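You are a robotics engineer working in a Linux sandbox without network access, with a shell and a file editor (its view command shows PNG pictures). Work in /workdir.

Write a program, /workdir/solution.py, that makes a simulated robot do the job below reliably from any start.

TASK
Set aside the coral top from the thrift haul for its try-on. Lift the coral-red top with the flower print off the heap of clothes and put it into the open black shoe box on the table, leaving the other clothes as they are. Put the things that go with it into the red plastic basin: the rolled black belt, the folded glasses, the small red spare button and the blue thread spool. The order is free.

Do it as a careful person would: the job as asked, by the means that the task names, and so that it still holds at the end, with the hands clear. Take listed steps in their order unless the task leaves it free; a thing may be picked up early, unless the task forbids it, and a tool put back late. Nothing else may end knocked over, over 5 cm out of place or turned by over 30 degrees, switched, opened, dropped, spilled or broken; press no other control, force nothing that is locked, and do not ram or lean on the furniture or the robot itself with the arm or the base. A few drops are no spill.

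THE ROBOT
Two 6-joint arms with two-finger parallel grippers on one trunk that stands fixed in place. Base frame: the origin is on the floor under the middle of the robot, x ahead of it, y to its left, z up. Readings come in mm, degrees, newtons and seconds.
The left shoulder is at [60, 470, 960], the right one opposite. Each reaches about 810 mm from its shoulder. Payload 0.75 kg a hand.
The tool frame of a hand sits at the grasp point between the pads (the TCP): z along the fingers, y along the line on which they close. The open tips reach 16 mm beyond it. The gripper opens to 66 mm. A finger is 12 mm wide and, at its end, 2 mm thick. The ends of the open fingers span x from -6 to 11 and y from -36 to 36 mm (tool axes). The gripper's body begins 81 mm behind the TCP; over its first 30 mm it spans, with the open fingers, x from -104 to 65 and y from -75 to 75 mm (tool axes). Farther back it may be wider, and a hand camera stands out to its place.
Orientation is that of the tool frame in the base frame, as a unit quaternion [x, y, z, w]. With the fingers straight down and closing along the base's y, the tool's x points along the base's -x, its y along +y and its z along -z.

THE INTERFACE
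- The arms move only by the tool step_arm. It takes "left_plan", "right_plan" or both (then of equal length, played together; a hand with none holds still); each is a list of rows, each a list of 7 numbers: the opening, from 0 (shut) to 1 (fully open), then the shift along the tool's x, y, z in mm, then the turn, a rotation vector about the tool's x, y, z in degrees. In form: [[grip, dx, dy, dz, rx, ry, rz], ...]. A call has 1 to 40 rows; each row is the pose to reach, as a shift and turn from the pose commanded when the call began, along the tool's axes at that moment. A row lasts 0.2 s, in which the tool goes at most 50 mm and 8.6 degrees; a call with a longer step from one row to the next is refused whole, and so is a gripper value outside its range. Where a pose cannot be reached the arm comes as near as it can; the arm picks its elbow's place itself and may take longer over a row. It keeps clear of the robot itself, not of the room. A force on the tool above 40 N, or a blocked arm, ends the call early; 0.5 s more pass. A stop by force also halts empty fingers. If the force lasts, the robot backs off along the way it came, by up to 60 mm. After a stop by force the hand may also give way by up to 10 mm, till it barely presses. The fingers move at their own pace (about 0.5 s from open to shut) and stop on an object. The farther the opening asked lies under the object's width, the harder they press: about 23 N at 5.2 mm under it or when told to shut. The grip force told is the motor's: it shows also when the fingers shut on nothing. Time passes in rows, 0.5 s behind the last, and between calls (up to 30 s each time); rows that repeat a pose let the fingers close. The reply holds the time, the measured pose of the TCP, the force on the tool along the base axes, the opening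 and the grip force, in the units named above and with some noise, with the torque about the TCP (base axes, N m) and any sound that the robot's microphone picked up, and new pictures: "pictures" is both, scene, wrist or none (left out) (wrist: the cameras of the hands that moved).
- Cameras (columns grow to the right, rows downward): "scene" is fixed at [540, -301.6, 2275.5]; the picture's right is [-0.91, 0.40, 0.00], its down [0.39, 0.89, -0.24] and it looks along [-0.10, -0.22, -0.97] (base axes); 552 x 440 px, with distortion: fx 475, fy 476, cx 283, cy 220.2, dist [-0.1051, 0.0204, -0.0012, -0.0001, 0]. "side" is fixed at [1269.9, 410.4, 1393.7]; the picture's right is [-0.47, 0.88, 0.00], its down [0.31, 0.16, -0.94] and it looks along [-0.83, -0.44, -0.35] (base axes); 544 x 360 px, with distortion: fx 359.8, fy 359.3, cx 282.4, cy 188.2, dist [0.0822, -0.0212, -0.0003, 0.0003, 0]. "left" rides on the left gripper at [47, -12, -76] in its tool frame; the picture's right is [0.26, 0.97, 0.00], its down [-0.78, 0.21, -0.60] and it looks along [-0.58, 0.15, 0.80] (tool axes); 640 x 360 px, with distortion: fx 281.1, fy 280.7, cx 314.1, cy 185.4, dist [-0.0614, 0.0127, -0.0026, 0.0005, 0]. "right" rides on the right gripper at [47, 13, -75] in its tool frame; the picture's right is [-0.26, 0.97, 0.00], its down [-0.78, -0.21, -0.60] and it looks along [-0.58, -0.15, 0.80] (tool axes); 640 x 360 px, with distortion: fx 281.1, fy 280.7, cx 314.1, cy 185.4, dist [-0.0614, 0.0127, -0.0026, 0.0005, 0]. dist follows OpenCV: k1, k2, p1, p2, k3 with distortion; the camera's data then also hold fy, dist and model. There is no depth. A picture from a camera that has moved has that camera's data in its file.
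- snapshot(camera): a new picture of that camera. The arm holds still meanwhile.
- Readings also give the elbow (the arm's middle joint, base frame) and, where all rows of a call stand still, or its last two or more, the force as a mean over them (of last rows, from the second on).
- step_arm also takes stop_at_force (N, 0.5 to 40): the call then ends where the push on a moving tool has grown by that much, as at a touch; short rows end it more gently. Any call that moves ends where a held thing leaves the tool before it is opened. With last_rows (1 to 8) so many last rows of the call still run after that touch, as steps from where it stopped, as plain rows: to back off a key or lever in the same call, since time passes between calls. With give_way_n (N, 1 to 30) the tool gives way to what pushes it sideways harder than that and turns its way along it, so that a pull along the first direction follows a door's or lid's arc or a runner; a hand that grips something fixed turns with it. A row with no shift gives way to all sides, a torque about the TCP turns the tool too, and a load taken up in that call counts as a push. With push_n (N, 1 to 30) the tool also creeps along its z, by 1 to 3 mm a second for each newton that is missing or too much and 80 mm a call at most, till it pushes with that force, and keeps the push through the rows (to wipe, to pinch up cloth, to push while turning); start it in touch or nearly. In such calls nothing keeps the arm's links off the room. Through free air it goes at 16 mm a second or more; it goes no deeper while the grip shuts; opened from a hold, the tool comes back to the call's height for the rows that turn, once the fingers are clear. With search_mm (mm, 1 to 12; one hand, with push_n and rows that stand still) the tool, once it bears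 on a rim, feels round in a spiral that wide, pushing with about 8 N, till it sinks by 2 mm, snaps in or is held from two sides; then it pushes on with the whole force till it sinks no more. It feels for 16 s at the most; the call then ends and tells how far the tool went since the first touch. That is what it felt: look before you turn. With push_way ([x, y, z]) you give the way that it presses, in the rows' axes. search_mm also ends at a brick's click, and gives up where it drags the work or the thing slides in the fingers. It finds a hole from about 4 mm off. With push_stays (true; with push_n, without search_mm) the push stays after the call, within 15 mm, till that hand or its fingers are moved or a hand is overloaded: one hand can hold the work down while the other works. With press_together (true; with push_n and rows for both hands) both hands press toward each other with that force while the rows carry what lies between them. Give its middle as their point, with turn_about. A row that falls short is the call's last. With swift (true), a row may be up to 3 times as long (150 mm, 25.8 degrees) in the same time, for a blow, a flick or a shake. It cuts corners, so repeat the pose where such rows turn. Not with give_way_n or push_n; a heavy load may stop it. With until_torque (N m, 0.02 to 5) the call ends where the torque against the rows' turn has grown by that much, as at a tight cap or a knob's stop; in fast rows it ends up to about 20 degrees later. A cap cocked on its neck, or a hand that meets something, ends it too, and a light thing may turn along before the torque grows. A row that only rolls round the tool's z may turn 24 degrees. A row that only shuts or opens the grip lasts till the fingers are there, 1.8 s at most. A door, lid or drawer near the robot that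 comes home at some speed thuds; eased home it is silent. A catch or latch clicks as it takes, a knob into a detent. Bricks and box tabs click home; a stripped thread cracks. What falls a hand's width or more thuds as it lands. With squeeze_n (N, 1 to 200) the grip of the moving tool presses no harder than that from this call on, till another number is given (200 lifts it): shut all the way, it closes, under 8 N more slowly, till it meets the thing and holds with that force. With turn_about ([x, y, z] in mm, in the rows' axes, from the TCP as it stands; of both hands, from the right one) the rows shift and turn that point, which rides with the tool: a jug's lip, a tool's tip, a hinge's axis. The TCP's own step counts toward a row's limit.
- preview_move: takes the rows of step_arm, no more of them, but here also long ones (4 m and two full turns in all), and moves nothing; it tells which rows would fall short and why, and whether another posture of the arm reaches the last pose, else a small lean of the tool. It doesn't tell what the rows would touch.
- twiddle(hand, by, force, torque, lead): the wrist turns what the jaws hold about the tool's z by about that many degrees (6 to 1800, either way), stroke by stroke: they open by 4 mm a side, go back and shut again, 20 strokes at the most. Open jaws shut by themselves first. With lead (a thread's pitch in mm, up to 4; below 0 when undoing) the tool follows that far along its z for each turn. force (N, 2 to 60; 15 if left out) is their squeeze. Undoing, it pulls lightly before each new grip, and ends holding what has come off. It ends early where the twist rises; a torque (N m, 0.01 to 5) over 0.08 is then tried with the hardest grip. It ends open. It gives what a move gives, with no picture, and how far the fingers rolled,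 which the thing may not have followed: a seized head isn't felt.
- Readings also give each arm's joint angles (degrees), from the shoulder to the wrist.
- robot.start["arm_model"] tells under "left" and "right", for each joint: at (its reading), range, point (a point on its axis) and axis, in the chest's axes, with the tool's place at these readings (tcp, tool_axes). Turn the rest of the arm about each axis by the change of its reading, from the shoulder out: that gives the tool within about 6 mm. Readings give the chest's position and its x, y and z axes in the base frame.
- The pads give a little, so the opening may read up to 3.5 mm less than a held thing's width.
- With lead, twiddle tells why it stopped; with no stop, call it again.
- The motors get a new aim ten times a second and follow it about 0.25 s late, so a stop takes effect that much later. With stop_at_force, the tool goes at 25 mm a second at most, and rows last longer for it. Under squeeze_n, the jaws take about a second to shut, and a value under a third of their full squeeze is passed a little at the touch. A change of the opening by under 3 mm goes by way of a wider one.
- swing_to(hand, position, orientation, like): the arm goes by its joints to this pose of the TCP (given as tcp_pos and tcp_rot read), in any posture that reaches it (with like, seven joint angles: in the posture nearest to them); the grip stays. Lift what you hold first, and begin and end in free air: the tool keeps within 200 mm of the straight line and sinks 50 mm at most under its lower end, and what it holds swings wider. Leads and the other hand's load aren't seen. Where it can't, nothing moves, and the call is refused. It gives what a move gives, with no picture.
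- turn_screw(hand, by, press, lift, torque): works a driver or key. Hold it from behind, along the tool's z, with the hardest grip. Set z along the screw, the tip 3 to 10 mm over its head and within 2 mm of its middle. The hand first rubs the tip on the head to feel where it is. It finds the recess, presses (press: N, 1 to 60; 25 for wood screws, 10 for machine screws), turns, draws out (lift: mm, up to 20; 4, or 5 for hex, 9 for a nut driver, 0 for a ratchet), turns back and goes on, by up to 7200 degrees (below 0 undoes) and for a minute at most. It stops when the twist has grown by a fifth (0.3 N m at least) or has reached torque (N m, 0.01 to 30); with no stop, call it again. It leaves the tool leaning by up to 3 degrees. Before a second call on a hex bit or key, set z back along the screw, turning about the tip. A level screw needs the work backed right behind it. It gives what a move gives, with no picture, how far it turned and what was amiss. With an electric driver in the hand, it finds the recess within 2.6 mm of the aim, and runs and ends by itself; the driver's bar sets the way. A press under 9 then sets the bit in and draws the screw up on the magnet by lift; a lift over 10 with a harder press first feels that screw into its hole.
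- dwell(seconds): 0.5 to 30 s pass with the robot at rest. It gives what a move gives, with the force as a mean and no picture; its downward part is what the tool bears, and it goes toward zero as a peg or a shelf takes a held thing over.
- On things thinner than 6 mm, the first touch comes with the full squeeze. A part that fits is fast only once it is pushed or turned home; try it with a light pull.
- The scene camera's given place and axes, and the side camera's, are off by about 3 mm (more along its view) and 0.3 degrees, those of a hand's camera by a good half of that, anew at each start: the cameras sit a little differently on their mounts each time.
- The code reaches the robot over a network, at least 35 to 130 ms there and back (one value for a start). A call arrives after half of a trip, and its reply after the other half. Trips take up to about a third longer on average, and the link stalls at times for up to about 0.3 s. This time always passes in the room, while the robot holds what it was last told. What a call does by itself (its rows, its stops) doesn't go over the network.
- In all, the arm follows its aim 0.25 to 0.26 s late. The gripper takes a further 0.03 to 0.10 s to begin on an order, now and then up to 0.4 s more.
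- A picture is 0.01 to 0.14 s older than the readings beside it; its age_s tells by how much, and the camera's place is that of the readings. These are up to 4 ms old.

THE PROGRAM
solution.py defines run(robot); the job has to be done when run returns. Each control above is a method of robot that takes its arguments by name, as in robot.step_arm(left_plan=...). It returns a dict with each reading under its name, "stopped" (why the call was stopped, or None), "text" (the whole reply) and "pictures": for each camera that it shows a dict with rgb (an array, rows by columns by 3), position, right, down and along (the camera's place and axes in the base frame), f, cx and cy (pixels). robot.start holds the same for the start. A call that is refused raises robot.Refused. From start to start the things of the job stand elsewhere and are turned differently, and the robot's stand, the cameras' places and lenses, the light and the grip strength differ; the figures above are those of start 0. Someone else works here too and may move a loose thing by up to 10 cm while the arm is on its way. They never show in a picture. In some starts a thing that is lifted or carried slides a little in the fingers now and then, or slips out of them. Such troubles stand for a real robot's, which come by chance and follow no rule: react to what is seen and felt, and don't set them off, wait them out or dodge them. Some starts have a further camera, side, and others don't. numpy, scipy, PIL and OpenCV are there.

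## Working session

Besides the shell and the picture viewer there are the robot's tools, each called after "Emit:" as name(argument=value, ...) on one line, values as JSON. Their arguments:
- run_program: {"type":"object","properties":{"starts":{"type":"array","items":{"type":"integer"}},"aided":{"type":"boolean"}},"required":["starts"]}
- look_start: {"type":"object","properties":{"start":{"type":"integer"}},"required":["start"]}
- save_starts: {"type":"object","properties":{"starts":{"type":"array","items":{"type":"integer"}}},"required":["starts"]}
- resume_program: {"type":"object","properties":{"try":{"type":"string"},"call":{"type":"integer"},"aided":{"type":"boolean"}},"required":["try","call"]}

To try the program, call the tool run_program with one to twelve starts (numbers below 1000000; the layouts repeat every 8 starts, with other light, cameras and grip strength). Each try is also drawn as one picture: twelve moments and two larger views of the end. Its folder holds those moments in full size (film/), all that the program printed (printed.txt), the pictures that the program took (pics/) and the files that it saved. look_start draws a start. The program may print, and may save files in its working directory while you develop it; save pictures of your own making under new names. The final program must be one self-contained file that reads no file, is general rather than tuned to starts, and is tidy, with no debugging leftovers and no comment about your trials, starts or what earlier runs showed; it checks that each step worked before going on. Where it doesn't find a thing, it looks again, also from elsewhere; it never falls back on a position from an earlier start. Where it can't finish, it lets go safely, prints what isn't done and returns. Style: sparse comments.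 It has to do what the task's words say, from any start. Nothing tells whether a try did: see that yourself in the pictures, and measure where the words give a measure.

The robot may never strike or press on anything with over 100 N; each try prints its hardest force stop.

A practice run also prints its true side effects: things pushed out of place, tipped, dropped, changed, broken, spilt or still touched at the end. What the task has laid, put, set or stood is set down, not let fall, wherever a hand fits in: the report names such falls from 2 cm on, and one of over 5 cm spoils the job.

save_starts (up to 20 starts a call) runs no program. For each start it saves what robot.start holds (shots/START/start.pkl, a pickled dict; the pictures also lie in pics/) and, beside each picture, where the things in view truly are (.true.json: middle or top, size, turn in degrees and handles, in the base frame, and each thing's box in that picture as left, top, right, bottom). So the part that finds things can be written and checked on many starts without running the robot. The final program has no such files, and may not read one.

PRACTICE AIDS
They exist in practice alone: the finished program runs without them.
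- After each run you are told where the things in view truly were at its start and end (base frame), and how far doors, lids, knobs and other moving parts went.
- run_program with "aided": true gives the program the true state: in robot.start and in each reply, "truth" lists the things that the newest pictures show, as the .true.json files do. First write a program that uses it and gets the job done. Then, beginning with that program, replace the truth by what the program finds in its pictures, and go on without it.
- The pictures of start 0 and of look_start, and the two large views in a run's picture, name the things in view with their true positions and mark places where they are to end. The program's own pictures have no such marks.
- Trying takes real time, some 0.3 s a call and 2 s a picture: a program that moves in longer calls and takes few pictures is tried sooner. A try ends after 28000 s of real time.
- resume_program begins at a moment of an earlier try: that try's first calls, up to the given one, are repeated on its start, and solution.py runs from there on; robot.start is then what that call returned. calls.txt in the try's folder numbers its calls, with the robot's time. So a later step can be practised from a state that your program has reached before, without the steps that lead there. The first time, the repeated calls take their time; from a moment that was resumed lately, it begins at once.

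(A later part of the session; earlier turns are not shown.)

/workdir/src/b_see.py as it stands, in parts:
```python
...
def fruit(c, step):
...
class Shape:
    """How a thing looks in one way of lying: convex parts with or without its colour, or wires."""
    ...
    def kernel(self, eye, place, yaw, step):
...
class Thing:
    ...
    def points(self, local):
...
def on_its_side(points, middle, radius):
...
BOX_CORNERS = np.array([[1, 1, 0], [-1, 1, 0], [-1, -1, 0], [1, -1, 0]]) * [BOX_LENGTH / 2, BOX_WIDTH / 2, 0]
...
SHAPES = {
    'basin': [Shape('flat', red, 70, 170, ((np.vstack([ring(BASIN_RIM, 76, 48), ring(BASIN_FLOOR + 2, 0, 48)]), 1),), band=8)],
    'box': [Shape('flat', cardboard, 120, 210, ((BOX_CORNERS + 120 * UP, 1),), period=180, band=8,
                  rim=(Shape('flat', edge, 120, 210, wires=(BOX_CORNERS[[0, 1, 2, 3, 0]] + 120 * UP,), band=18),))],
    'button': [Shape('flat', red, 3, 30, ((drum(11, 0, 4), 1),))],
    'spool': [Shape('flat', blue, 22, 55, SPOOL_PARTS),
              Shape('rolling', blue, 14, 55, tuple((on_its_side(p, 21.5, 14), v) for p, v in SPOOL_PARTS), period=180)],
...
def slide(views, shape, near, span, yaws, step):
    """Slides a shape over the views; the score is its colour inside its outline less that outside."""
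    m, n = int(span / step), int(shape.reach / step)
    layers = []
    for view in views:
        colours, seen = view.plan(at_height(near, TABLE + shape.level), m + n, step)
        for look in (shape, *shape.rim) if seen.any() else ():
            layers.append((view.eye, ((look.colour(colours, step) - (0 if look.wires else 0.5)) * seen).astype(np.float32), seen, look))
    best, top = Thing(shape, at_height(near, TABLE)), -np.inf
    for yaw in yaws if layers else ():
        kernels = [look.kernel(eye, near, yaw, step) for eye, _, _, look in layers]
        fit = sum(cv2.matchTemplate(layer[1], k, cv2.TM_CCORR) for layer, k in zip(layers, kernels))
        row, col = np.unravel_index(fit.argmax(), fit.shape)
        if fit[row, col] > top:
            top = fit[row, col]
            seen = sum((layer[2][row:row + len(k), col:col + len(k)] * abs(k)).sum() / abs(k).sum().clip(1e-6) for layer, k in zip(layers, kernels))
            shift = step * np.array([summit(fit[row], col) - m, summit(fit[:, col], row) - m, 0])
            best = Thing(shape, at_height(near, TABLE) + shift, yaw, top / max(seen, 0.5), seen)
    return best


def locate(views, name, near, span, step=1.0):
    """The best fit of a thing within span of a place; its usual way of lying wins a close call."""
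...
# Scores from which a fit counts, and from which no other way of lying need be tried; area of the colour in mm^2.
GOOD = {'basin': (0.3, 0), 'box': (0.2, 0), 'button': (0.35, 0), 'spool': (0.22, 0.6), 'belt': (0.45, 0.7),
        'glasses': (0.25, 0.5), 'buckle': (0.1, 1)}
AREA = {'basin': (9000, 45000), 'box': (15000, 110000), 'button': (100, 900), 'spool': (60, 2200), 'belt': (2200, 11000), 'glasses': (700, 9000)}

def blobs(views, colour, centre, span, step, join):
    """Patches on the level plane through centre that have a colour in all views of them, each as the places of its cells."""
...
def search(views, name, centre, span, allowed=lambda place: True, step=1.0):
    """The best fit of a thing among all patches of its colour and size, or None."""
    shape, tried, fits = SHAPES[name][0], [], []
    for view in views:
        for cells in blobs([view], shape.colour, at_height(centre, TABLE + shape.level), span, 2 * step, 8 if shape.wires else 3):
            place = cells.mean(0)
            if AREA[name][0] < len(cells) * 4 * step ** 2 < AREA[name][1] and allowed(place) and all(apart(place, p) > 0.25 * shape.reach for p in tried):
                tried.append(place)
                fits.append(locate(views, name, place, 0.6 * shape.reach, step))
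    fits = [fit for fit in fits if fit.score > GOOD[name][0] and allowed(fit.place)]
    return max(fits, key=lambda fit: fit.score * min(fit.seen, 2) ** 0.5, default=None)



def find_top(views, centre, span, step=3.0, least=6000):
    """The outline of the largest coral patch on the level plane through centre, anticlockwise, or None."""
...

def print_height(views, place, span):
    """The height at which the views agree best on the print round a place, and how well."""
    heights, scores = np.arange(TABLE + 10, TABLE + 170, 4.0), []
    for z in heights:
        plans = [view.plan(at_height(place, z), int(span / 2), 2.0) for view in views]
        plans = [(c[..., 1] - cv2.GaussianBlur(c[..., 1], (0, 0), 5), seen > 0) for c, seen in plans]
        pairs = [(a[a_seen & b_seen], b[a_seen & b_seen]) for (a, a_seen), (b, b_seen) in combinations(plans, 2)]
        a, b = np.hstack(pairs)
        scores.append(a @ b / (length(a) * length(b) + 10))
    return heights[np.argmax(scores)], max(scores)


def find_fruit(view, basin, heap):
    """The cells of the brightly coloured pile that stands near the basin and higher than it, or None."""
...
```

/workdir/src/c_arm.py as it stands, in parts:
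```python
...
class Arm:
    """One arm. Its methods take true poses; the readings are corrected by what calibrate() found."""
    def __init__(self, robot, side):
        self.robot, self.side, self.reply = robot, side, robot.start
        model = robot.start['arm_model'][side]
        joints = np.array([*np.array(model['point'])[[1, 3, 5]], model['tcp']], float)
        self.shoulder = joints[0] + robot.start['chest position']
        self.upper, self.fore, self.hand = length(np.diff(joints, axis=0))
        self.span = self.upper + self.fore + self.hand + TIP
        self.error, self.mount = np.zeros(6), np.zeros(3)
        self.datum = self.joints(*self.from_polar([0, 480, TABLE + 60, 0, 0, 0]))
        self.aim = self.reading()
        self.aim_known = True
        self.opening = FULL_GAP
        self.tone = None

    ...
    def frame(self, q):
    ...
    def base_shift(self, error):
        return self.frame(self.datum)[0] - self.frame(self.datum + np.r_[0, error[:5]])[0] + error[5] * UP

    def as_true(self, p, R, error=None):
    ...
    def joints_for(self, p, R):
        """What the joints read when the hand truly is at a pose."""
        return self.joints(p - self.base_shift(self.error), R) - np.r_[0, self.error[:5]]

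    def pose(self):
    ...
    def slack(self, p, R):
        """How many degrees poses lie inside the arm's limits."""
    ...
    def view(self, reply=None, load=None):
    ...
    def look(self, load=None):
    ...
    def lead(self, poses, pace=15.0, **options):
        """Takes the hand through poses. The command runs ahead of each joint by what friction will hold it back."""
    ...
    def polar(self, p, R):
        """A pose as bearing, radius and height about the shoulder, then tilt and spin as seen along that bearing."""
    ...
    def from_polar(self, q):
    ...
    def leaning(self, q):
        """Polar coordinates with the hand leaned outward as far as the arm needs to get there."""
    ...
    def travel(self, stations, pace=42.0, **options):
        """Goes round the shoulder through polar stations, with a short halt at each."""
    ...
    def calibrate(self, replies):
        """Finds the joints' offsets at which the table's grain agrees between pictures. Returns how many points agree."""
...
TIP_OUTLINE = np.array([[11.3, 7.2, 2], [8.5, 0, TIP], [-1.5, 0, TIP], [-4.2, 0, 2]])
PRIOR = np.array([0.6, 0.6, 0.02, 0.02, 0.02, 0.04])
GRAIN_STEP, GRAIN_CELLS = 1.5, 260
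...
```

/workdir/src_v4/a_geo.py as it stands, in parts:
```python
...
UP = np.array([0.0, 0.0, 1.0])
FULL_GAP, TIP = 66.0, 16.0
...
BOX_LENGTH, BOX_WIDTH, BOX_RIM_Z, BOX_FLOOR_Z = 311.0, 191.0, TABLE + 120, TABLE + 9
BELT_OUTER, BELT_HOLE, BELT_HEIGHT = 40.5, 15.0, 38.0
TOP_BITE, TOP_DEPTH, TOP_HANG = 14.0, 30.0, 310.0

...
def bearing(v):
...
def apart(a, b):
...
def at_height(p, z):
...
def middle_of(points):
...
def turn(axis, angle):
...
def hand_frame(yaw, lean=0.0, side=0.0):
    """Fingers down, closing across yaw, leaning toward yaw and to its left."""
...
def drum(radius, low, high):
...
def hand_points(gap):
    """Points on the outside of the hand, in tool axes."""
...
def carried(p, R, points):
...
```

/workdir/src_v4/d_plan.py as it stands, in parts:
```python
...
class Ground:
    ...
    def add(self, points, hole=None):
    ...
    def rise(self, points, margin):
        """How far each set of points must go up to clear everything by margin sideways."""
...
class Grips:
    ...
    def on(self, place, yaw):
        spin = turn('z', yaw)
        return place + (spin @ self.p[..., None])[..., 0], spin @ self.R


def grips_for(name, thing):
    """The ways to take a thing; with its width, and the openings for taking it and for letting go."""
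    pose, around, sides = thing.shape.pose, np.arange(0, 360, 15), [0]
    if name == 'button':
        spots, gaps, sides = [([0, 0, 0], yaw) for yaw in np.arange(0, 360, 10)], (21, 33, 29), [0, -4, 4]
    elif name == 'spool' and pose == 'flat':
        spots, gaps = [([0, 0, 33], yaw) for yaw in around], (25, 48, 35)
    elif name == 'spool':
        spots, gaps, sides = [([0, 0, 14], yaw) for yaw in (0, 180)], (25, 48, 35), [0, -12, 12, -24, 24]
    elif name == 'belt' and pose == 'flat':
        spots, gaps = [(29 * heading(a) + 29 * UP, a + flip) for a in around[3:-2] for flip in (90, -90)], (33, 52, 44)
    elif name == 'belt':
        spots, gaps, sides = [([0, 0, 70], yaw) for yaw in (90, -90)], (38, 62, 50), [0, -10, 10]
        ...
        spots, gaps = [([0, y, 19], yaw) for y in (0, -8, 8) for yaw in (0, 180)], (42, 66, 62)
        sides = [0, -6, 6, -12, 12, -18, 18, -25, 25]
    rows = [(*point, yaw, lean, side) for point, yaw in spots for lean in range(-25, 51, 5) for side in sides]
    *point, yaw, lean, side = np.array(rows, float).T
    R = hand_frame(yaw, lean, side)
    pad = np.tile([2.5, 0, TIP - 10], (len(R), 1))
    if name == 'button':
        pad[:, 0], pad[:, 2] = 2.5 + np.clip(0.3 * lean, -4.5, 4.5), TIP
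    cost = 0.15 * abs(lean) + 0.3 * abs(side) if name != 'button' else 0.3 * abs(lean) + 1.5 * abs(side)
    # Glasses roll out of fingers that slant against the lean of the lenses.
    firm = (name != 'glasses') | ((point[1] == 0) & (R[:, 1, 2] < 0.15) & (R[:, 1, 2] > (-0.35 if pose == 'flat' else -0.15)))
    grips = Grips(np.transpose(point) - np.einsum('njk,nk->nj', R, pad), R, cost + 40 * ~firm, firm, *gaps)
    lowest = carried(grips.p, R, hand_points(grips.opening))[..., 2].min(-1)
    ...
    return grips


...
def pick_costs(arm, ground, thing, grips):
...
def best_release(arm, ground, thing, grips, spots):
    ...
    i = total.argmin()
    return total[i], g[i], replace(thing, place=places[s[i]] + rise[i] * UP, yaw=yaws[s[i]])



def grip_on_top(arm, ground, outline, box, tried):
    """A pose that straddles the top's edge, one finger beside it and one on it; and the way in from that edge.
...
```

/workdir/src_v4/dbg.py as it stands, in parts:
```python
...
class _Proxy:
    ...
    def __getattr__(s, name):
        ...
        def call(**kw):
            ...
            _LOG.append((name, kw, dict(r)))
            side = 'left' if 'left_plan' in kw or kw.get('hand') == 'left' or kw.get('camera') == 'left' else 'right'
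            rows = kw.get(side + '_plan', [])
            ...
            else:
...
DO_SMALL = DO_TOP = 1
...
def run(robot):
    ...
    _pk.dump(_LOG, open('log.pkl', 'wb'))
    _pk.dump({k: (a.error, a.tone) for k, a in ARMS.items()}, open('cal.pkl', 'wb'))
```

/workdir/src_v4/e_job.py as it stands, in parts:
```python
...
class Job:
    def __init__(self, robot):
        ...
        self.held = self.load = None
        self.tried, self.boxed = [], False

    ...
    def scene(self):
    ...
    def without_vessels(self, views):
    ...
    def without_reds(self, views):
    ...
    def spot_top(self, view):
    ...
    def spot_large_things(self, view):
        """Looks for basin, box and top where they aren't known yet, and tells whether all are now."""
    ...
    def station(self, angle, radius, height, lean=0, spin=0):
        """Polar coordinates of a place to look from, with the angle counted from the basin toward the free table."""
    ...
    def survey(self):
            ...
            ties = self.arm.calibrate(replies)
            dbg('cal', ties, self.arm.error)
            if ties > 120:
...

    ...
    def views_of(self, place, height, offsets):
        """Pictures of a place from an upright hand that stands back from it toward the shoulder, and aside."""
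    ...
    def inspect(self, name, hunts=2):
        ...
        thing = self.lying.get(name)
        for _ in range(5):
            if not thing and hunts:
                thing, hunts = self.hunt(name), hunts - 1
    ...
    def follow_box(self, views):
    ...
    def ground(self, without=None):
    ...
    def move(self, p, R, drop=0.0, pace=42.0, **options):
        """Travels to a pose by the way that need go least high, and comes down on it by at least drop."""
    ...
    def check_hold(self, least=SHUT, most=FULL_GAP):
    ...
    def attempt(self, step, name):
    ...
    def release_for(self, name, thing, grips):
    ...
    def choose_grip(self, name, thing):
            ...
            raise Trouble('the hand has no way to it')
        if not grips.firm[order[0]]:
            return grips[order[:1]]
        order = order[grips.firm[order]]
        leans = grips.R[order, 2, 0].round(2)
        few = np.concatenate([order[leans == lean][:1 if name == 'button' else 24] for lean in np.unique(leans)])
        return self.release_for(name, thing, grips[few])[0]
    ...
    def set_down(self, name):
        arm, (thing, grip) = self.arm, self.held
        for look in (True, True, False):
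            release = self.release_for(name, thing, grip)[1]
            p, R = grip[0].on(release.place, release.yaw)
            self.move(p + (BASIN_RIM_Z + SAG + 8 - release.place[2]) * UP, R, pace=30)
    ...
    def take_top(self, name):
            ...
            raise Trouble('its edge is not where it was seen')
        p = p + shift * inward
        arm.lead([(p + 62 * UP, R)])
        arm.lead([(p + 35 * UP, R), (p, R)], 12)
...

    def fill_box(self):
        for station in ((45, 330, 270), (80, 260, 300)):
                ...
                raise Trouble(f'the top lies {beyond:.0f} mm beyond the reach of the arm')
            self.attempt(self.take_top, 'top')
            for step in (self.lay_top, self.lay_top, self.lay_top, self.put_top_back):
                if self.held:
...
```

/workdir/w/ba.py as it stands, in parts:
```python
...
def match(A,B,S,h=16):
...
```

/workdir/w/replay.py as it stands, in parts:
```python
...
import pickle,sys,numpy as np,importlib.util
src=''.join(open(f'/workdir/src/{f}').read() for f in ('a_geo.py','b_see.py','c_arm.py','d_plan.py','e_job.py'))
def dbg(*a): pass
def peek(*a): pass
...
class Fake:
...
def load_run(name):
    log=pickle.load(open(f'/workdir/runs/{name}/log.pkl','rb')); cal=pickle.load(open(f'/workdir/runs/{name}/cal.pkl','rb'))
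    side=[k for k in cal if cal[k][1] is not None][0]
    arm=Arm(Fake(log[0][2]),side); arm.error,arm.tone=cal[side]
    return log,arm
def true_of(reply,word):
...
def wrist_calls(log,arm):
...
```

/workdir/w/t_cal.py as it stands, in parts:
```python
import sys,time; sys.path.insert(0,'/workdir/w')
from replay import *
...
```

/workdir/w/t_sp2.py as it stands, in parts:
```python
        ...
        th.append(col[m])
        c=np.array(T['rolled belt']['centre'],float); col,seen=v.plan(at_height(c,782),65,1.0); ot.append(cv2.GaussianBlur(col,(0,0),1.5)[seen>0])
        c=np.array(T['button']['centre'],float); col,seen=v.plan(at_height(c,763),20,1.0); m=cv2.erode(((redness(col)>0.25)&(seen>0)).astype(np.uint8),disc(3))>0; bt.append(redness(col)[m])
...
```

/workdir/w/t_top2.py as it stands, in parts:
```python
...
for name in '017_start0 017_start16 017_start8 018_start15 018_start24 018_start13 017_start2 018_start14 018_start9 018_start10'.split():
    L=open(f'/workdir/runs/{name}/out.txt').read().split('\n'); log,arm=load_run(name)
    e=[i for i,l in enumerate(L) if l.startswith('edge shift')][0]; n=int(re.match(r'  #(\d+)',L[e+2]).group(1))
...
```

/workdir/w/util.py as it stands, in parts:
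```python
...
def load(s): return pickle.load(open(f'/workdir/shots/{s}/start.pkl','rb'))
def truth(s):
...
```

```bash
cd /workdir && cat > w/ed.py <<'EOF'
def sub(f,a,b,n=1):
    f='/workdir/src/'+f; s=open(f).read(); assert s.count(a)==n,(f,a,s.count(a)); open(f,'w').write(s.replace(a,b))
EOF
python3 - <<'EOF'
import sys; sys.path.insert(0,'w')
from ed import sub
f='c_arm.py'
sub(f,"np.zeros(6), np.zeros(3)","np.zeros(5), np.zeros(3)")
sub(f,"self.frame(self.datum + np.r_[0, error[:5]])[0] + error[5] * UP","self.frame(self.datum + np.r_[0, error])[0]")
sub(f,"np.r_[0, error[:5]])\n","np.r_[0, error])\n")
sub(f,"np.r_[0, self.error[:5]]","np.r_[0, self.error]")
sub(f,"[0.6, 0.6, 0.02, 0.02, 0.02, 0.04]","[0.6, 0.6, 0.02, 0.02, 0.02]")
f='b_see.py'
sub(f,"""            layers.append((view.eye, ((look.colour(colours, step) - (0 if look.wires else 0.5)) * seen).astype(np.float32), seen, look))
""","""            colour = (look.colour(colours, step) * seen).astype(np.float32)
            layers.append((view.eye, look, colour if look.wires else colour - seen / 2, colour, seen))
""")
sub(f,"""        kernels = [look.kernel(eye, near, yaw, step) for eye, _, _, look in layers]
        fit = sum(cv2.matchTemplate(layer[1], k, cv2.TM_CCORR) for layer, k in zip(layers, kernels))
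""","""        kernels = [look.kernel(eye, near, yaw, step) for eye, look, *_ in layers]
        fit = sum(cv2.matchTemplate(layer[2], k, cv2.TM_CCORR) for layer, k in zip(layers, kernels))
""")
sub(f,"""            top = fit[row, col]
            seen = sum((layer[2][row:row + len(k), col:col + len(k)] * abs(k)).sum() / abs(k).sum().clip(1e-6) for layer, k in zip(layers, kernels))
""","""            top, window = fit[row, col], np.s_[row:row + 2 * n + 1, col:col + 2 * n + 1]
            score = min(top, sum((layer[3][window] * k).sum() for layer, k in zip(layers, kernels)))
            seen = sum((layer[4][window] * abs(k)).sum() / abs(k).sum().clip(1e-6) for layer, k in zip(layers, kernels))
""")
sub(f,"yaw, top / max(seen, 0.5), seen)","yaw, score / max(seen, 0.5), seen)")
sub(f,"""    'button': [Shape('flat', red, 3, 30, ((drum(11, 0, 4), 1),))],
""","""    'button': [Shape('flat', red, 3, 30, ((drum(11, 0, 4), 1),)),
               Shape('rolling', red, 11, 40, ((on_its_side(drum(11, 0, 4), 2, 11), 1),), period=180)],
""")
sub(f,"'button': (0.35, 0), 'spool': (0.22, 0.6)","'button': (0.35, 0.6), 'spool': (0.3, 0.6)")
sub(f,"'button': (100, 900)","'button': (70, 900)")
sub(f,"default=None)\n\n\n\ndef find_top","default=None)\n\n\ndef find_top")
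f='d_plan.py'
sub(f,"""[([0, 0, 0], yaw) for yaw in np.arange(0, 360, 10)], (21, 33, 29)""","""[([0, 0, 0], yaw) for yaw in range(0, 360, 10 if pose == 'flat' else 180)], (21, 33, 29)""")
sub(f,"else 0.3 * abs(lean) + 1.5 * abs(side)","else 0.8 * abs(lean) + 2 * abs(side)")
sub(f,"yaws[s[i]])\n\n\n\ndef grip_on_top","yaws[s[i]])\n\n\ndef grip_on_top")
EOF
cat > w/t_chk.py <<'EOF'
"""Re-evaluates inspect and check fits of logged runs with the present code."""
import sys,time,glob,os,re; sys.path.insert(0,'/workdir/w')
from replay import *
from multiprocessing import Pool
KEY=dict(belt='rolled belt',spool='spool',glasses='glasses',button='button')
def one(name):
    cv2.setNumThreads(1)
    log=pickle.load(open(f'/workdir/runs/{name}/log.pkl','rb')); side='left' if 'left_plan' in log[2][1] else 'right'
    arm=Arm(Fake(log[0][2]),side); W=wrist_calls(log,arm); arm.calibrate([log[i][2] for i in W[:9]])
    L=open(f'/workdir/runs/{name}/out.txt').read().split('\n'); n=0; out=[]; done=set()
    job=Job.__new__(Job); B=true_of(log[1][2],'basin') or true_of(log[0][2],'basin'); job.basin=Thing(SHAPES['basin'][0],at_height(B['centre'],760)); job.box=None
    for l in L:
        m=re.match(r'  #(\d+)',l)
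        if m: n=int(m.group(1))
        if l.startswith('inspect'): what=l.split()[1]; idx=[i for i in W if i<=n][-2:]
        if l.startswith('check') and what not in done:
            done.add(what); T=true_of(log[idx[1]][2],KEY[what]) or true_of(log[idx[0]][2],KEY[what]); c=at_height(T['centre'],760)
            views=job.without_vessels([arm.view(log[i][2]) for i in idx]); fit=locate(views,what,c+[7,-9,0],125)
            last=slide(job.without_vessels([arm.view(log[n][2])]),fit.shape,fit.place,24,[fit.yaw],1.0)
            e=(fit.place-c)[:2].round().astype(int).tolist(); k=(last.place-fit.place)[:2].round(1).tolist()
            out.append(f"{what[:3]} {fit.shape.pose[0]}{fit.score:.2f}/{last.score:.2f} {e if what!='belt' else ''} c{k}".replace(', ',','))
    return name[:3]+name[9:]+' '+' | '.join(out)
names=[os.path.basename(d) for d in sorted(glob.glob('/workdir/runs/'+sys.argv[1]))]
with Pool(2) as p: print('\n'.join(p.map(one,names)))
EOF
python3 w/t_chk.py '01[68]_start*'
```

```text
multiprocessing.pool.RemoteTraceback: 
"""
Traceback (most recent call last):
  File "/workdir/w/t_chk.py", line 9, in one
    arm=Arm(Fake(log[0][2]),side); W=wrist_calls(log,arm); arm.calibrate([log[i][2] for i in W[:9]])
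                                                           ~~~~~~~~~~~~~^^^^^^^^^^^^^^^^^^^^^^^^^^^^
  File "<string>", line 614, in calibrate
  File "<string>", line 598, in find_mount
KeyError: 'right'
"""

The above exception was the direct cause of the following exception:

Traceback (most recent call last):
  File "/workdir/w/t_chk.py", line 24, in <module>
    with Pool(2) as p: print('\n'.join(p.map(one,names)))
                                       ~~~~~^^^^^^^^^^^
KeyError: 'right'
```

```bash
cd /workdir && sed -i "s/side='left' if 'left_plan' in log\[2\]\[1\] else 'right'/side='left' if any('left_plan' in k for _,k,_ in log) else 'right'/" w/t_chk.py && python3 w/t_chk.py '01[68]_start*' 2>&1 | tail -20
```

```text
0161 but f0.66/0.70 [2,0] c[-0.9,0.5] | bel f0.77/0.74  c[-1.3,1.0] | spo f0.68/0.77 [5,0] c[0.5,0.0] | gla f0.61/0.58 [3,-1] c[0.7,-0.3]
0162 but f0.64/0.69 [0,0] c[0.1,0.2] | bel f0.76/0.03  c[15.0,-20.6] | spo f0.66/0.62 [1,0] c[-0.2,0.2] | gla f0.58/0.59 [1,-2] c[1.7,-0.1]
0164 but f0.60/0.70 [-2,1] c[-0.3,0.1] | bel f0.78/0.74  c[-0.4,1.4] | spo f0.68/0.73 [-2,1] c[0.2,0.2] | gla f0.62/0.00 [0,-2] c[24.0,-15.8]
0165 but f0.67/0.66 [0,-1] c[-0.3,2.0] | bel f0.72/0.75  c[1.3,0.7] | spo f0.68/0.69 [1,-1] c[0.1,-0.1] | gla f0.66/0.66 [-1,1] c[1.3,0.9]
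0166 but f0.65/0.70 [-2,1] c[0.4,0.7] | bel f0.73/0.63  c[0.4,-0.3] | spo f0.63/0.64 [-2,1] c[0.3,0.2] | gla f0.63/0.61 [0,-2] c[1.1,0.1]
0167 but f0.61/0.65 [4,2] c[-0.4,0.5] | bel f0.76/0.71  c[1.9,-0.5] | spo f0.71/0.76 [3,3] c[-0.6,-0.1] | gla f0.52/0.69 [3,0] c[-0.1,-0.2]
01810 but f0.68/0.72 [0,0] c[-0.1,0.0] | bel f0.75/0.81  c[-0.3,1.1] | spo f0.69/0.63 [1,1] c[-0.3,-0.3] | gla f0.60/0.61 [2,-1] c[1.7,0.1]
01811 but f0.66/0.63 [-2,1] c[1.4,-0.5] | bel f0.74/0.74  c[0.2,-2.0] | spo f0.68/0.76 [-5,1] c[-0.2,0.7] | gla f0.63/0.66 [-2,-1] c[-3.1,3.7]
01813 but f0.60/0.70 [0,-1] c[-1.2,0.7] | bel f0.74/0.75  c[0.6,1.6] | spo f0.65/0.72 [0,-1] c[0.2,-0.1] | gla f0.61/0.63 [0,1] c[1.2,0.9]
01814 but f0.64/0.70 [-2,1] c[1.3,0.7] | bel f0.70/0.83  c[0.4,1.2] | spo f0.66/0.00 [-3,2] c[-24.0,-10.7] | gla f0.66/0.62 [0,-1] c[1.7,0.3]
01815 but f0.66/0.65 [4,3] c[-0.3,0.7] | bel f0.76/0.05  c[24.0,18.5] | spo f0.70/0.71 [2,3] c[0.1,0.0] | gla f0.56/0.67 [3,0] c[-1.2,0.6]
01820 but f0.67/0.69 [-2,0] c[-0.0,0.4] | bel f0.74/0.78  c[-0.3,-0.6] | gla f0.64/0.59 [0,-1] c[1.1,0.1]
01824 but f0.63/0.65 [-1,-2] c[0.8,0.3] | bel f0.73/0.80  c[0.9,0.1] | spo f0.76/0.81 [0,-2] c[0.2,-0.2] | gla f0.44/0.56 [-2,-1] c[1.2,1.6]
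0189 but f0.66/0.68 [2,0] c[-1.0,-0.1] | bel f0.77/0.77  c[-1.3,0.1] | spo f0.64/0.75 [5,-1] c[0.6,0.7] | gla f0.63/0.58 [2,-1] c[-5.0,-0.9]
```

```bash
cd /workdir && cat > w/t_plan.py <<'EOF'
import sys,time; sys.path.insert(0,'/workdir/w')
import replay
from replay import *
from util import load,truth
from multiprocessing import Pool
def one(s):
    cv2.setNumThreads(1)
    st=load(s); T=truth(s); f=Fake(st); f.Refused=KeyError; f.snapshot=lambda camera: st
    job=Job(f); at=lambda n: at_height(T[n]['centre'],760)
    job.basin=Thing(SHAPES['basin'][0],at('red plastic basin')); job.box=Thing(SHAPES['box'][0],at('shoe box'),T['shoe box']['yaw'])
    job.heap=at('coral print fleece top'); job.fruit=find_fruit(job.without_vessels([job.scene()])[0],job.basin.place,job.heap)
    job.arm=min(job.arms,key=lambda a:apart(a.shoulder,job.basin.place)); job.outward=bearing(job.basin.place-job.arm.shoulder)
    for n,k in (('button','button'),('belt','rolled belt'),('spool','thread spool'),('glasses','folded glasses')):
        if k in T: job.lying[n]=Thing(SHAPES[n][0],at(k),T[k]['yaw'])
    if 'button' not in job.lying: return ''
    th=job.lying['button']; g=job.choose_grip('button',th); _,rel=job.release_for('button',th,g)
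    p,R=g[0].on(th.place,th.yaw); q,S=g[0].on(rel.place,rel.yaw)
    return f"{s}:r{apart(p,job.arm.shoulder):.0f} lean{np.degrees(np.arccos(-R[2,2])):.0f} sl{job.arm.slack(p+70*UP,R):.0f}/{job.arm.slack(q+75*UP,S):.0f} z{rel.place[2]-765:.0f};"
with Pool(2) as p: print(' '.join(p.map(one,range(40))))
EOF
python3 w/t_plan.py
```

```text
0:r625 lean35 sl8/5 z0; 1:r412 lean0 sl39/13 z0; 2:r505 lean0 sl31/23 z0; 3:r495 lean25 sl22/2 z0; 4:r503 lean0 sl31/14 z0; 5:r485 lean20 sl31/20 z0; 6:r541 leannan sl23/14 z0; 7:r619 lean25 sl9/17 z0; 8:r625 lean35 sl8/5 z0; 9:r412 lean0 sl39/14 z0; 10:r505 lean0 sl31/23 z0; 11:r495 lean25 sl22/2 z0; 12:r503 lean0 sl31/14 z0; 13:r485 lean20 sl31/20 z0; 14:r540 leannan sl23/14 z0; 15:r618 lean25 sl9/17 z0; 16:r625 lean30 sl2/12 z0; 17:r412 lean0 sl39/14 z0; 18:r505 lean0 sl31/23 z0; 19:r495 lean25 sl22/2 z0; 20:r503 lean0 sl31/14 z0; 21:r485 lean20 sl31/20 z0; 22:r541 leannan sl23/13 z0; 23:r618 lean25 sl9/17 z0; 24:r625 lean35 sl8/5 z0; 25:r413 lean0 sl39/13 z0; 26:r505 lean0 sl31/28 z0; 27:r495 lean25 sl22/2 z0; 28:r503 lean0 sl31/14 z0; 29:r485 lean20 sl31/20 z0; 30:r541 leannan sl23/14 z0; 31:r618 lean25 sl9/17 z0; 32:r625 lean35 sl8/5 z0; 33:r412 lean0 sl39/14 z0; 34:r505 lean0 sl31/23 z0; 35:r495 lean25 sl22/2 z0; 36:r503 lean0 sl31/14 z0; 37:r485 lean20 sl31/20 z0; 38:r540 leannan sl23/14 z0; 39:r619 lean25 sl8/17 z0;/workdir/w/t_plan.py:18: RuntimeWarning: invalid value encountered in arccos
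  return f"{s}:r{apart(p,job.arm.shoulder):.0f} lean{np.degrees(np.arccos(-R[2,2])):.0f} sl{job.arm.slack(p+70*UP,R):.0f}/{job.arm.slack(q+75*UP,S):.0f} z{rel.place[2]-765:.0f};"
/workdir/w/t_plan.py:18: RuntimeWarning: invalid value encountered in arccos
  return f"{s}:r{apart(p,job.arm.shoulder):.0f} lean{np.degrees(np.arccos(-R[2,2])):.0f} sl{job.arm.slack(p+70*UP,R):.0f}/{job.arm.slack(q+75*UP,S):.0f} z{rel.place[2]-765:.0f};"
```

```bash
cd /workdir && python3 - <<'EOF'
import sys; sys.path.insert(0,'w')
from ed import sub
sub('a_geo.py',"TOP_BITE, TOP_DEPTH, TOP_HANG = 14.0, 30.0, 310.0","TOP_BITE, TOP_DEPTH, TOP_LAYERS = 10.0, 30.0, 9.5")
f='d_plan.py'
sub(f,"""        return place + (spin @ self.p[..., None])[..., 0], spin @ self.R
""","""        return place + (spin @ self.p[..., None])[..., 0], spin @ self.R

    def tipped(self, angles):
        \"\"\"The first grip, with hand and thing tipped together by each angle about the line on which the fingers close.\"\"\"
        tip = Rot.from_rotvec(np.outer(angles, self.R[0, :, 1]), degrees=True).as_matrix()
        lift = np.outer(self.width / 2 * abs(np.sin(np.radians(angles))), UP)
        return replace(self, p=tip @ self.p[0] + lift, R=tip @ self.R[0], cost=0.15 * np.abs(angles), firm=self.firm[[0] * len(angles)])
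""")
f='b_see.py'
sub(f,"""def print_height(""","""def coral_at(box, view):
    \"\"\"The cells of coral that a view shows within the box's rim, and those beyond it; in the box's axes.\"\"\"
    patches = blobs([view], coral, at_height(box.place, BOX_RIM_Z), 330, 3.0, 30)
    cells = (np.vstack([np.zeros((0, 3))] + [cells for cells in patches if len(cells) > 90]) - box.place) @ turn('z', box.yaw)
    beyond = (abs(cells) - BOX_CORNERS[0])[:, :2].max(1)
    return cells[beyond < 0], cells[beyond > 10]


def print_height(""")
f='e_job.py'
sub(f,"self.tried, self.boxed = [], False","self.tried, self.flap, self.boxed = [], None, False")
sub(f,"        if not grips.firm[order[0]]:\n","        if name == 'button' or not grips.firm[order[0]]:\n")
sub(f,"[:1 if name == 'button' else 24]","[:24]")
sub(f,"""        arm, (thing, grip) = self.arm, self.held
        for look in (True, True, False):
            release = self.release_for(name, thing, grip)[1]
""","""        arm, (thing, grips) = self.arm, self.held
        grips = grips.tipped(np.arange(-40, 41, 5)) if name == 'button' else grips
        for look in (True, True, False):
            grip, release = self.release_for(name, thing, grips)
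""")
s=open('src/e_job.py').read()
a=s.index("        p = p + shift * inward\n"); b=s.index("    def fill_box(self):")
new='''        for back in (0, 9):
            arm.grip(FULL_GAP)
            place = p + (min(shift, 0) - back) * inward - back / 2 * UP
            arm.lead([(place + 62 * UP, R)])
            arm.lead([(place + 35 * UP, R), (place, R)], 12)
            arm.grip(0, squeeze_n=200)
            self.check_hold()
            if arm.gap > TOP_LAYERS:
                break
        self.held = (place, R, np.sign(inward @ R[:, 1]))
        over = arm.polar(at_height(0.7 * middle_of(self.top) + 0.3 * self.box.place, BOX_RIM_Z + self.hang()), R)
        over[1] = min(over[1], 560)
        arm.travel([arm.leaning(arm.polar(*arm.pose()) + [0, 0, 130, 0, 0, 0]), arm.leaning(over)], 35)
        peek(self, 'lifted', 'top')
        self.check_hold()

    def hang(self):
        """How far the top may hang below the hand: held by its outer layer alone, it opens out."""
        return 310 if self.arm.gap > 0.7 * TOP_LAYERS else 420

    def along_box(self, yaw):
        """An upright hand, turned by yaw or half a turn more against the box, whichever is nearer."""
        spin = self.arm.polar(*self.arm.pose())[5]
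        return min((hand_frame(self.box.yaw + yaw + flip) for flip in (0, 180)), key=lambda R: abs(self.arm.polar(self.box.place, R)[5] - spin))

    def lay_top(self, _):
        """Lets the top's lower end down by one long wall of the box, and lays the rest over toward the other."""
        arm = self.arm
        self.follow_box([self.scene()])
        here, R = arm.polar(*arm.pose()), self.along_box(0)
        high, touching, low = (arm.leaning(arm.polar(at_height(self.box.place + offset * self.held[2] * R[:, 1], z), R))
                               for offset, z in ((-10, BOX_RIM_Z + self.hang()), (15, BOX_FLOOR_Z + self.hang() - 50), (-18, BOX_FLOOR_Z + 65)))
        arm.travel([arm.leaning(np.r_[here[:2], high[2], here[3:]])] * int(here[2] < high[2] - 30) + [high], 30)
        peek(self, 'over', 'top', 'box')
        self.check_hold()
        arm.travel([touching, low], 25)
        peek(self, 'down', 'top', 'box')
        self.held = None
        arm.grip(45)
        arm.rise(130, 25)
        peek(self, 'left', 'top', 'box')

    def put_top_back(self, _):
        p, R, _ = self.held
        with suppress(*self.troubles):
            self.arm.travel([self.arm.leaning(self.arm.polar(p + height * UP, R)) for height in (self.hang(), 20)], 25)
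        self.held = None
        self.arm.grip(FULL_GAP)
        self.arm.rise(130, 25)

    def tuck_in(self, _):
        """Pinches the top inside the rim that a flap of it lies over, and draws it up and over to the box's other side."""
        arm, R = self.arm, self.along_box(90)
        pinch, far = self.box.points(np.array([[1, 1, 0], [-0.7, -0.4, 0]]) * self.flap) + [[0, 0, 58], [0, 0, 80]]
        arm.opening = FULL_GAP
        self.move(at_height(pinch, BOX_RIM_Z + 70), R)
        arm.lead([(pinch, R)], 12)
        arm.grip(0, squeeze_n=200)
        peek(self, 'pinched', 'top', 'box')
        arm.lead([(at_height(0.7 * pinch + 0.3 * far, BOX_RIM_Z + 20), R), (at_height(far, BOX_RIM_Z + 100), R), (far, R)], 25)
        arm.grip(45)
        arm.rise(130, 25)
        peek(self, 'tucked', 'top', 'box')

    def check_box(self, _):
        """Looks from the hand and from above whether coral shows inside the box's rim, and nowhere beyond it."""
        self.arm.opening, self.flap = FULL_GAP, None
        views = self.views_of(self.box.place, 330, [(60, 0)])
        self.move(*self.arm.from_polar(self.station(40, 350, 300)))
        views = self.without_reds([*views, self.scene()])
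        self.follow_box(views[1:])
        inside, outside = (max(cells, key=len) for cells in zip(*(coral_at(self.box, view) for view in views)))
        dbg('boxed', [[len(cells) for cells in coral_at(self.box, view)] for view in views])
        if len(inside) < 700:
            self.spot_top(views[1])
        elif len(outside) > 15:
            within = inside[(abs(inside) < BOX_CORNERS[0] - [70, 38, -np.inf]).all(1)]
            self.flap = min(within, key=lambda cell: apart(cell, outside.mean(0)), default=None)
            dbg('flap', outside.mean(0), self.flap)
        else:
            self.boxed = True

'''
s=s[:a]+new+s[b:]; open('src/e_job.py','w').write(s)
sub(f,"""        for _ in range(5):
            beyond""","""        for _ in range(7):
            beyond""")
sub(f,"            self.attempt(self.take_top, 'top')\n","            self.attempt(self.take_top if self.flap is None else self.tuck_in, 'top')\n")
EOF
cat > w/t_box.py <<'EOF'
import sys,time,glob,os,re; sys.path.insert(0,'/workdir/w')
from replay import *
from multiprocessing import Pool
def one(name):
    cv2.setNumThreads(1)
    L=open(f'/workdir/runs/{name}/out.txt').read().split('\n')
    if not any(l.startswith('boxed') for l in L): return name
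    log=pickle.load(open(f'/workdir/runs/{name}/log.pkl','rb')); side='left' if any('left_plan' in k for _,k,_ in log) else 'right'
    f=Fake(log[0][2]); f.Refused=KeyError; job=Job(f); arm=job.arm=job.arms[side=='right']; W=wrist_calls(log,arm); arm.calibrate([log[i][2] for i in W[:9]])
    views=[arm.view(log[i][2]) for i in W[:9]]
    f.snapshot=lambda camera: log[6][2]; arm.reply=log[5][2]; sc=job.scene(); job.spot_large_things(sc); job.heap=middle_of(job.top)
    job.fruit=find_fruit(job.without_vessels([sc])[0],job.basin.place,job.heap)
    a,b=locate([sc],'basin',job.basin.place,50,1.5),locate(views,'basin',job.basin.place,50); job.scene_shift=b.place-a.place; job.basin=b; sc=job.scene()
    job.box=locate([sc,*views],'box',job.box.place+job.scene_shift,20,1.5); out=[name,(job.box.place-at_height(true_of(log[0][2],'shoe')['centre'],760))[:2],f'{a.score:.2f} {b.score:.2f} {job.box.score:.2f}']
    for l in L:
        m=re.match(r'  #(\d+)',l)
        if m: n=int(m.group(1))
        if l.startswith('boxed'):
            arm.reply=log[n-1][2]; f.snapshot=lambda camera: log[n][2]
            V=job.without_reds([arm.view(log[n-2][2]),job.scene()]); C=[coral_at(job.box,v) for v in V]
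            out+=[[[len(c) for c in x] for x in C],[x[1].mean(0)[:2] for x in C if len(x[1])]]; break
    return ' '.join(map(str,out))
names=[os.path.basename(d) for d in sorted(glob.glob('/workdir/runs/'+sys.argv[1]))]
with Pool(2) as p: print('\n'.join(p.map(one,names)))
EOF
python3 w/t_box.py '01[78]_start*' 2>&1 | tail -20; sed -i "s/_,rel=job.release_for('button',th,g)/g2,rel=job.release_for('button',th,g.tipped(np.arange(-40,41,5)))/; s/q,S=g\[0\]/q,S=g2[0]/; s/range(40)/range(8)/; s/np.arccos(-R\[2,2\])):.0f}/np.arccos(-R[2,2]*0.99999)):.0f}->{np.degrees(np.arccos(-S[2,2]*0.99999)):.0f}/" w/t_plan.py; python3 w/t_plan.py
```

```text
    return list(map(*args))
  File "/workdir/w/t_box.py", line 11, in one
    f.snapshot=lambda camera: log[6][2]; arm.reply=log[5][2]; sc=job.scene(); job.spot_large_things(sc); job.heap=middle_of(job.top)
                                                                 ~~~~~~~~~^^
  File "<string>", line 865, in scene
KeyError: 'scene'
"""

The above exception was the direct cause of the following exception:

Traceback (most recent call last):
  File "/workdir/w/t_box.py", line 24, in <module>
    with Pool(2) as p: print('\n'.join(p.map(one,names)))
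                                       ~~~~~^^^^^^^^^^^
KeyError: 'scene'
0:r625 lean35->30 sl8/19 z0; 1:r412 lean0->10 sl39/17 z0; 2:r505 lean0->10 sl31/29 z0; 3:r496 lean20->30 sl27/12 z0; 4:r503 lean0->10 sl31/17 z0; 5:r485 lean20->20 sl31/20 z0; 6:r541 lean0->10 sl23/17 z0; 7:r619 lean25->25 sl9/17 z0;
```

```bash
cd /workdir && sed -i "s/f.snapshot=lambda camera: log\[6\]\[2\]; arm.reply=log\[5\]\[2\]/f.snapshot=lambda camera: log[W[3]+1][2]; arm.reply=log[W[3]][2]/" w/t_box.py && python3 w/t_box.py '01[78]_start*' 2>&1 | tail -14; cat > w/t_plan2.py <<'EOF'
exec(open('/workdir/w/t_plan.py').read().split("    th=job.lying")[0]+"""
    th=job.lying['button']; g=grips_for('button',th); ground=job.ground('button'); p,R=g.on(th.place,th.yaw); hand=carried(p,R,hand_points(g.opening))
    c=pick_costs(job.arm,ground,th,g); lean=np.degrees(np.arccos(-R[:,2,2]*0.99999)).round(-0); out=[f'{s} fruit {apart(job.fruit.mean(0),th.place):.0f} basin {apart(job.basin.place,th.place):.0f}']
    for l in (0,5,10,15,20,25,30,35):
        k=np.nonzero(abs(lean-l)<1)[0]; i=k[c[k].argmin()]
        out.append(f"{l}:{c[i]:.0f}(sl{job.arm.slack(p[i]+70*UP,R[i]):.0f} m{[m for m in (2,6,10,18) if ground.rise(hand[i],m)>0.5][:1]})")
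    return ' '.join(out)
for s in (0,3,5,7): print(one(s))
""")
EOF
python3 w/t_plan2.py
```

```text
017_start0 [ 1.9 -2.4] 0.58 0.42 0.36 [[2025, 0], [2511, 0]] []
017_start16 [ 1.1 -2.7] 0.51 0.44 0.35 [[1982, 0], [2476, 0]] []
017_start2 [ 2.7 -0.7] 0.75 0.54 0.45 [[1849, 0], [2668, 0]] []
017_start7
017_start8 [-2.1  0.5] 0.72 0.41 0.41 [[1919, 0], [2654, 0]] []
018_start10 [ 4.1 -0.7] 0.66 0.56 0.38 [[2654, 0], [3619, 0]] []
018_start11
018_start13 [ 0.6 -1.1] 0.62 0.42 0.41 [[2839, 326], [3335, 364]] [array([ -70.9, -115.4]), array([ -68.5, -116.9])]
018_start14 [ 3.4 -1.3] 0.63 0.55 0.39 [[2039, 0], [2616, 0]] []
018_start15 [ 5.9 -3.8] 0.61 0.48 0.46 [[2200, 0], [3073, 0]] []
018_start20 [ 1.1 -0.6] 0.69 0.56 0.43 [[0, 0], [0, 0]] []
018_start24 [ 2.5 -2.5] 0.56 0.39 0.34 [[2171, 0], [2676, 0]] []
018_start9 [ 6.  -0.2] 0.64 0.48 0.38 [[2480, 223], [3273, 264]] [array([ -61.8, -114. ]), array([-106.4, -116.8])]
0 fruit 320 basin 124 0:inf(sl-20 m[2]) 5:inf(sl-20 m[2]) 10:inf(sl-20 m[2]) 15:1035(sl12 m[2]) 20:1037(sl18 m[2]) 25:1041(sl22 m[2]) 30:47(sl2 m[10]) 35:42(sl8 m[10])
3 fruit 399 basin 142 0:1021(sl32 m[2]) 5:1025(sl35 m[2]) 10:1029(sl35 m[2]) 15:33(sl32 m[6]) 20:19(sl27 m[18]) 25:20(sl22 m[]) 30:25(sl25 m[]) 35:29(sl24 m[])
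5 fruit 386 basin 137 0:1021(sl34 m[2]) 5:1025(sl37 m[2]) 10:1029(sl34 m[2]) 15:35(sl32 m[6]) 20:21(sl31 m[18]) 25:24(sl33 m[18]) 30:26(sl28 m[]) 35:29(sl30 m[])
7 fruit 325 basin 135 0:inf(sl-20 m[18]) 5:inf(sl-20 m[18]) 10:1032(sl4 m[2]) 15:1034(sl15 m[2]) 20:30(sl2 m[10]) 25:27(sl9 m[18]) 30:30(sl12 m[18]) 35:38(sl18 m[10])
```

```bash
cd /workdir && cat > src/var.py <<'EOF'
_fb, _fx, _lay = Job.fill_basin, Job.fill_box, Job.lay_top
Job.fill_basin = lambda self: DO_SMALL and _fb(self)
Job.fill_box = lambda self: DO_TOP and _fx(self)
LAY_SHIFT = None
def _lay2(self, name):
    global LAY_SHIFT
    if LAY_SHIFT is None: return _lay(self, name)
    box, fb, R = self.box, self.follow_box, self.along_box(0)
    self.box = replace(box, place=box.place + LAY_SHIFT[0] * R[:, 0] + LAY_SHIFT[1] * self.held[2] * R[:, 1]); self.follow_box = lambda v: None; LAY_SHIFT = None
    try: _lay(self, name)
    finally: self.box, self.follow_box = box, fb
Job.lay_top = _lay2
T = dict(DO_SMALL=0); S = dict(DO_TOP=0)
VARIANTS = {17: T, 18: dict(T, TOP_BITE=32), 21: dict(T, TOP_BITE=40, TOP_LAYERS=0.1), 22: dict(T, LAY_SHIFT=(0, 50)), 23: dict(T, LAY_SHIFT=(105, 0)),
            25: dict(T, TOP_BITE=24), 27: S, 32: S}
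EOF
sed -i "s/            dbg('cal', ties, self.arm.error)/            dbg('cal', ties, self.arm.error, self.arm.mount)/" src/e_job.py
sed -i "s/(a.error, a.tone) for k/(a.error, a.tone, a.mount) for k/" src/dbg.py; sed -i "s/arm.error,arm.tone=cal\[side\]/arm.error,arm.tone,arm.mount=(*cal[side],np.zeros(3))[:3]; arm.error=arm.error[:5]/" w/replay.py
./build.sh a_geo.py b_see.py c_arm.py d_plan.py e_job.py dbg.py var.py; grep -n "^T = \|^S = \|\bT\b\|\bS\b" solution.py | head
```

```text
built
60:    return np.stack([np.interp(np.arange(0, run[-1], step), run, column) for column in loop.T], -1)
120:        d = (points - self.eye) @ self.axes.T
223:            p = centre + points @ spin.T
248:        return self.place + np.asarray(local, float) @ turn('z', self.yaw).T
257:    return (points - middle * UP) @ turn('y', 90.0).T + radius * UP
271:    wires = [w @ turn('x', roll).T for w in glasses_wires()]
421:        spin = Rot.from_matrix(R0.T @ R1).as_rotvec(degrees=True)
496:        roots = np.mgrid[-30:25:12j, gap / 2:gap / 2 + 50:12j, -74:-45:4j].reshape(3, -1).T
498:            view.hide(p + finger_points(gap, sign, 40) @ R.T, 7)
499:            view.hide(p + roots * [1, sign, 1] @ R.T, 7)
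```

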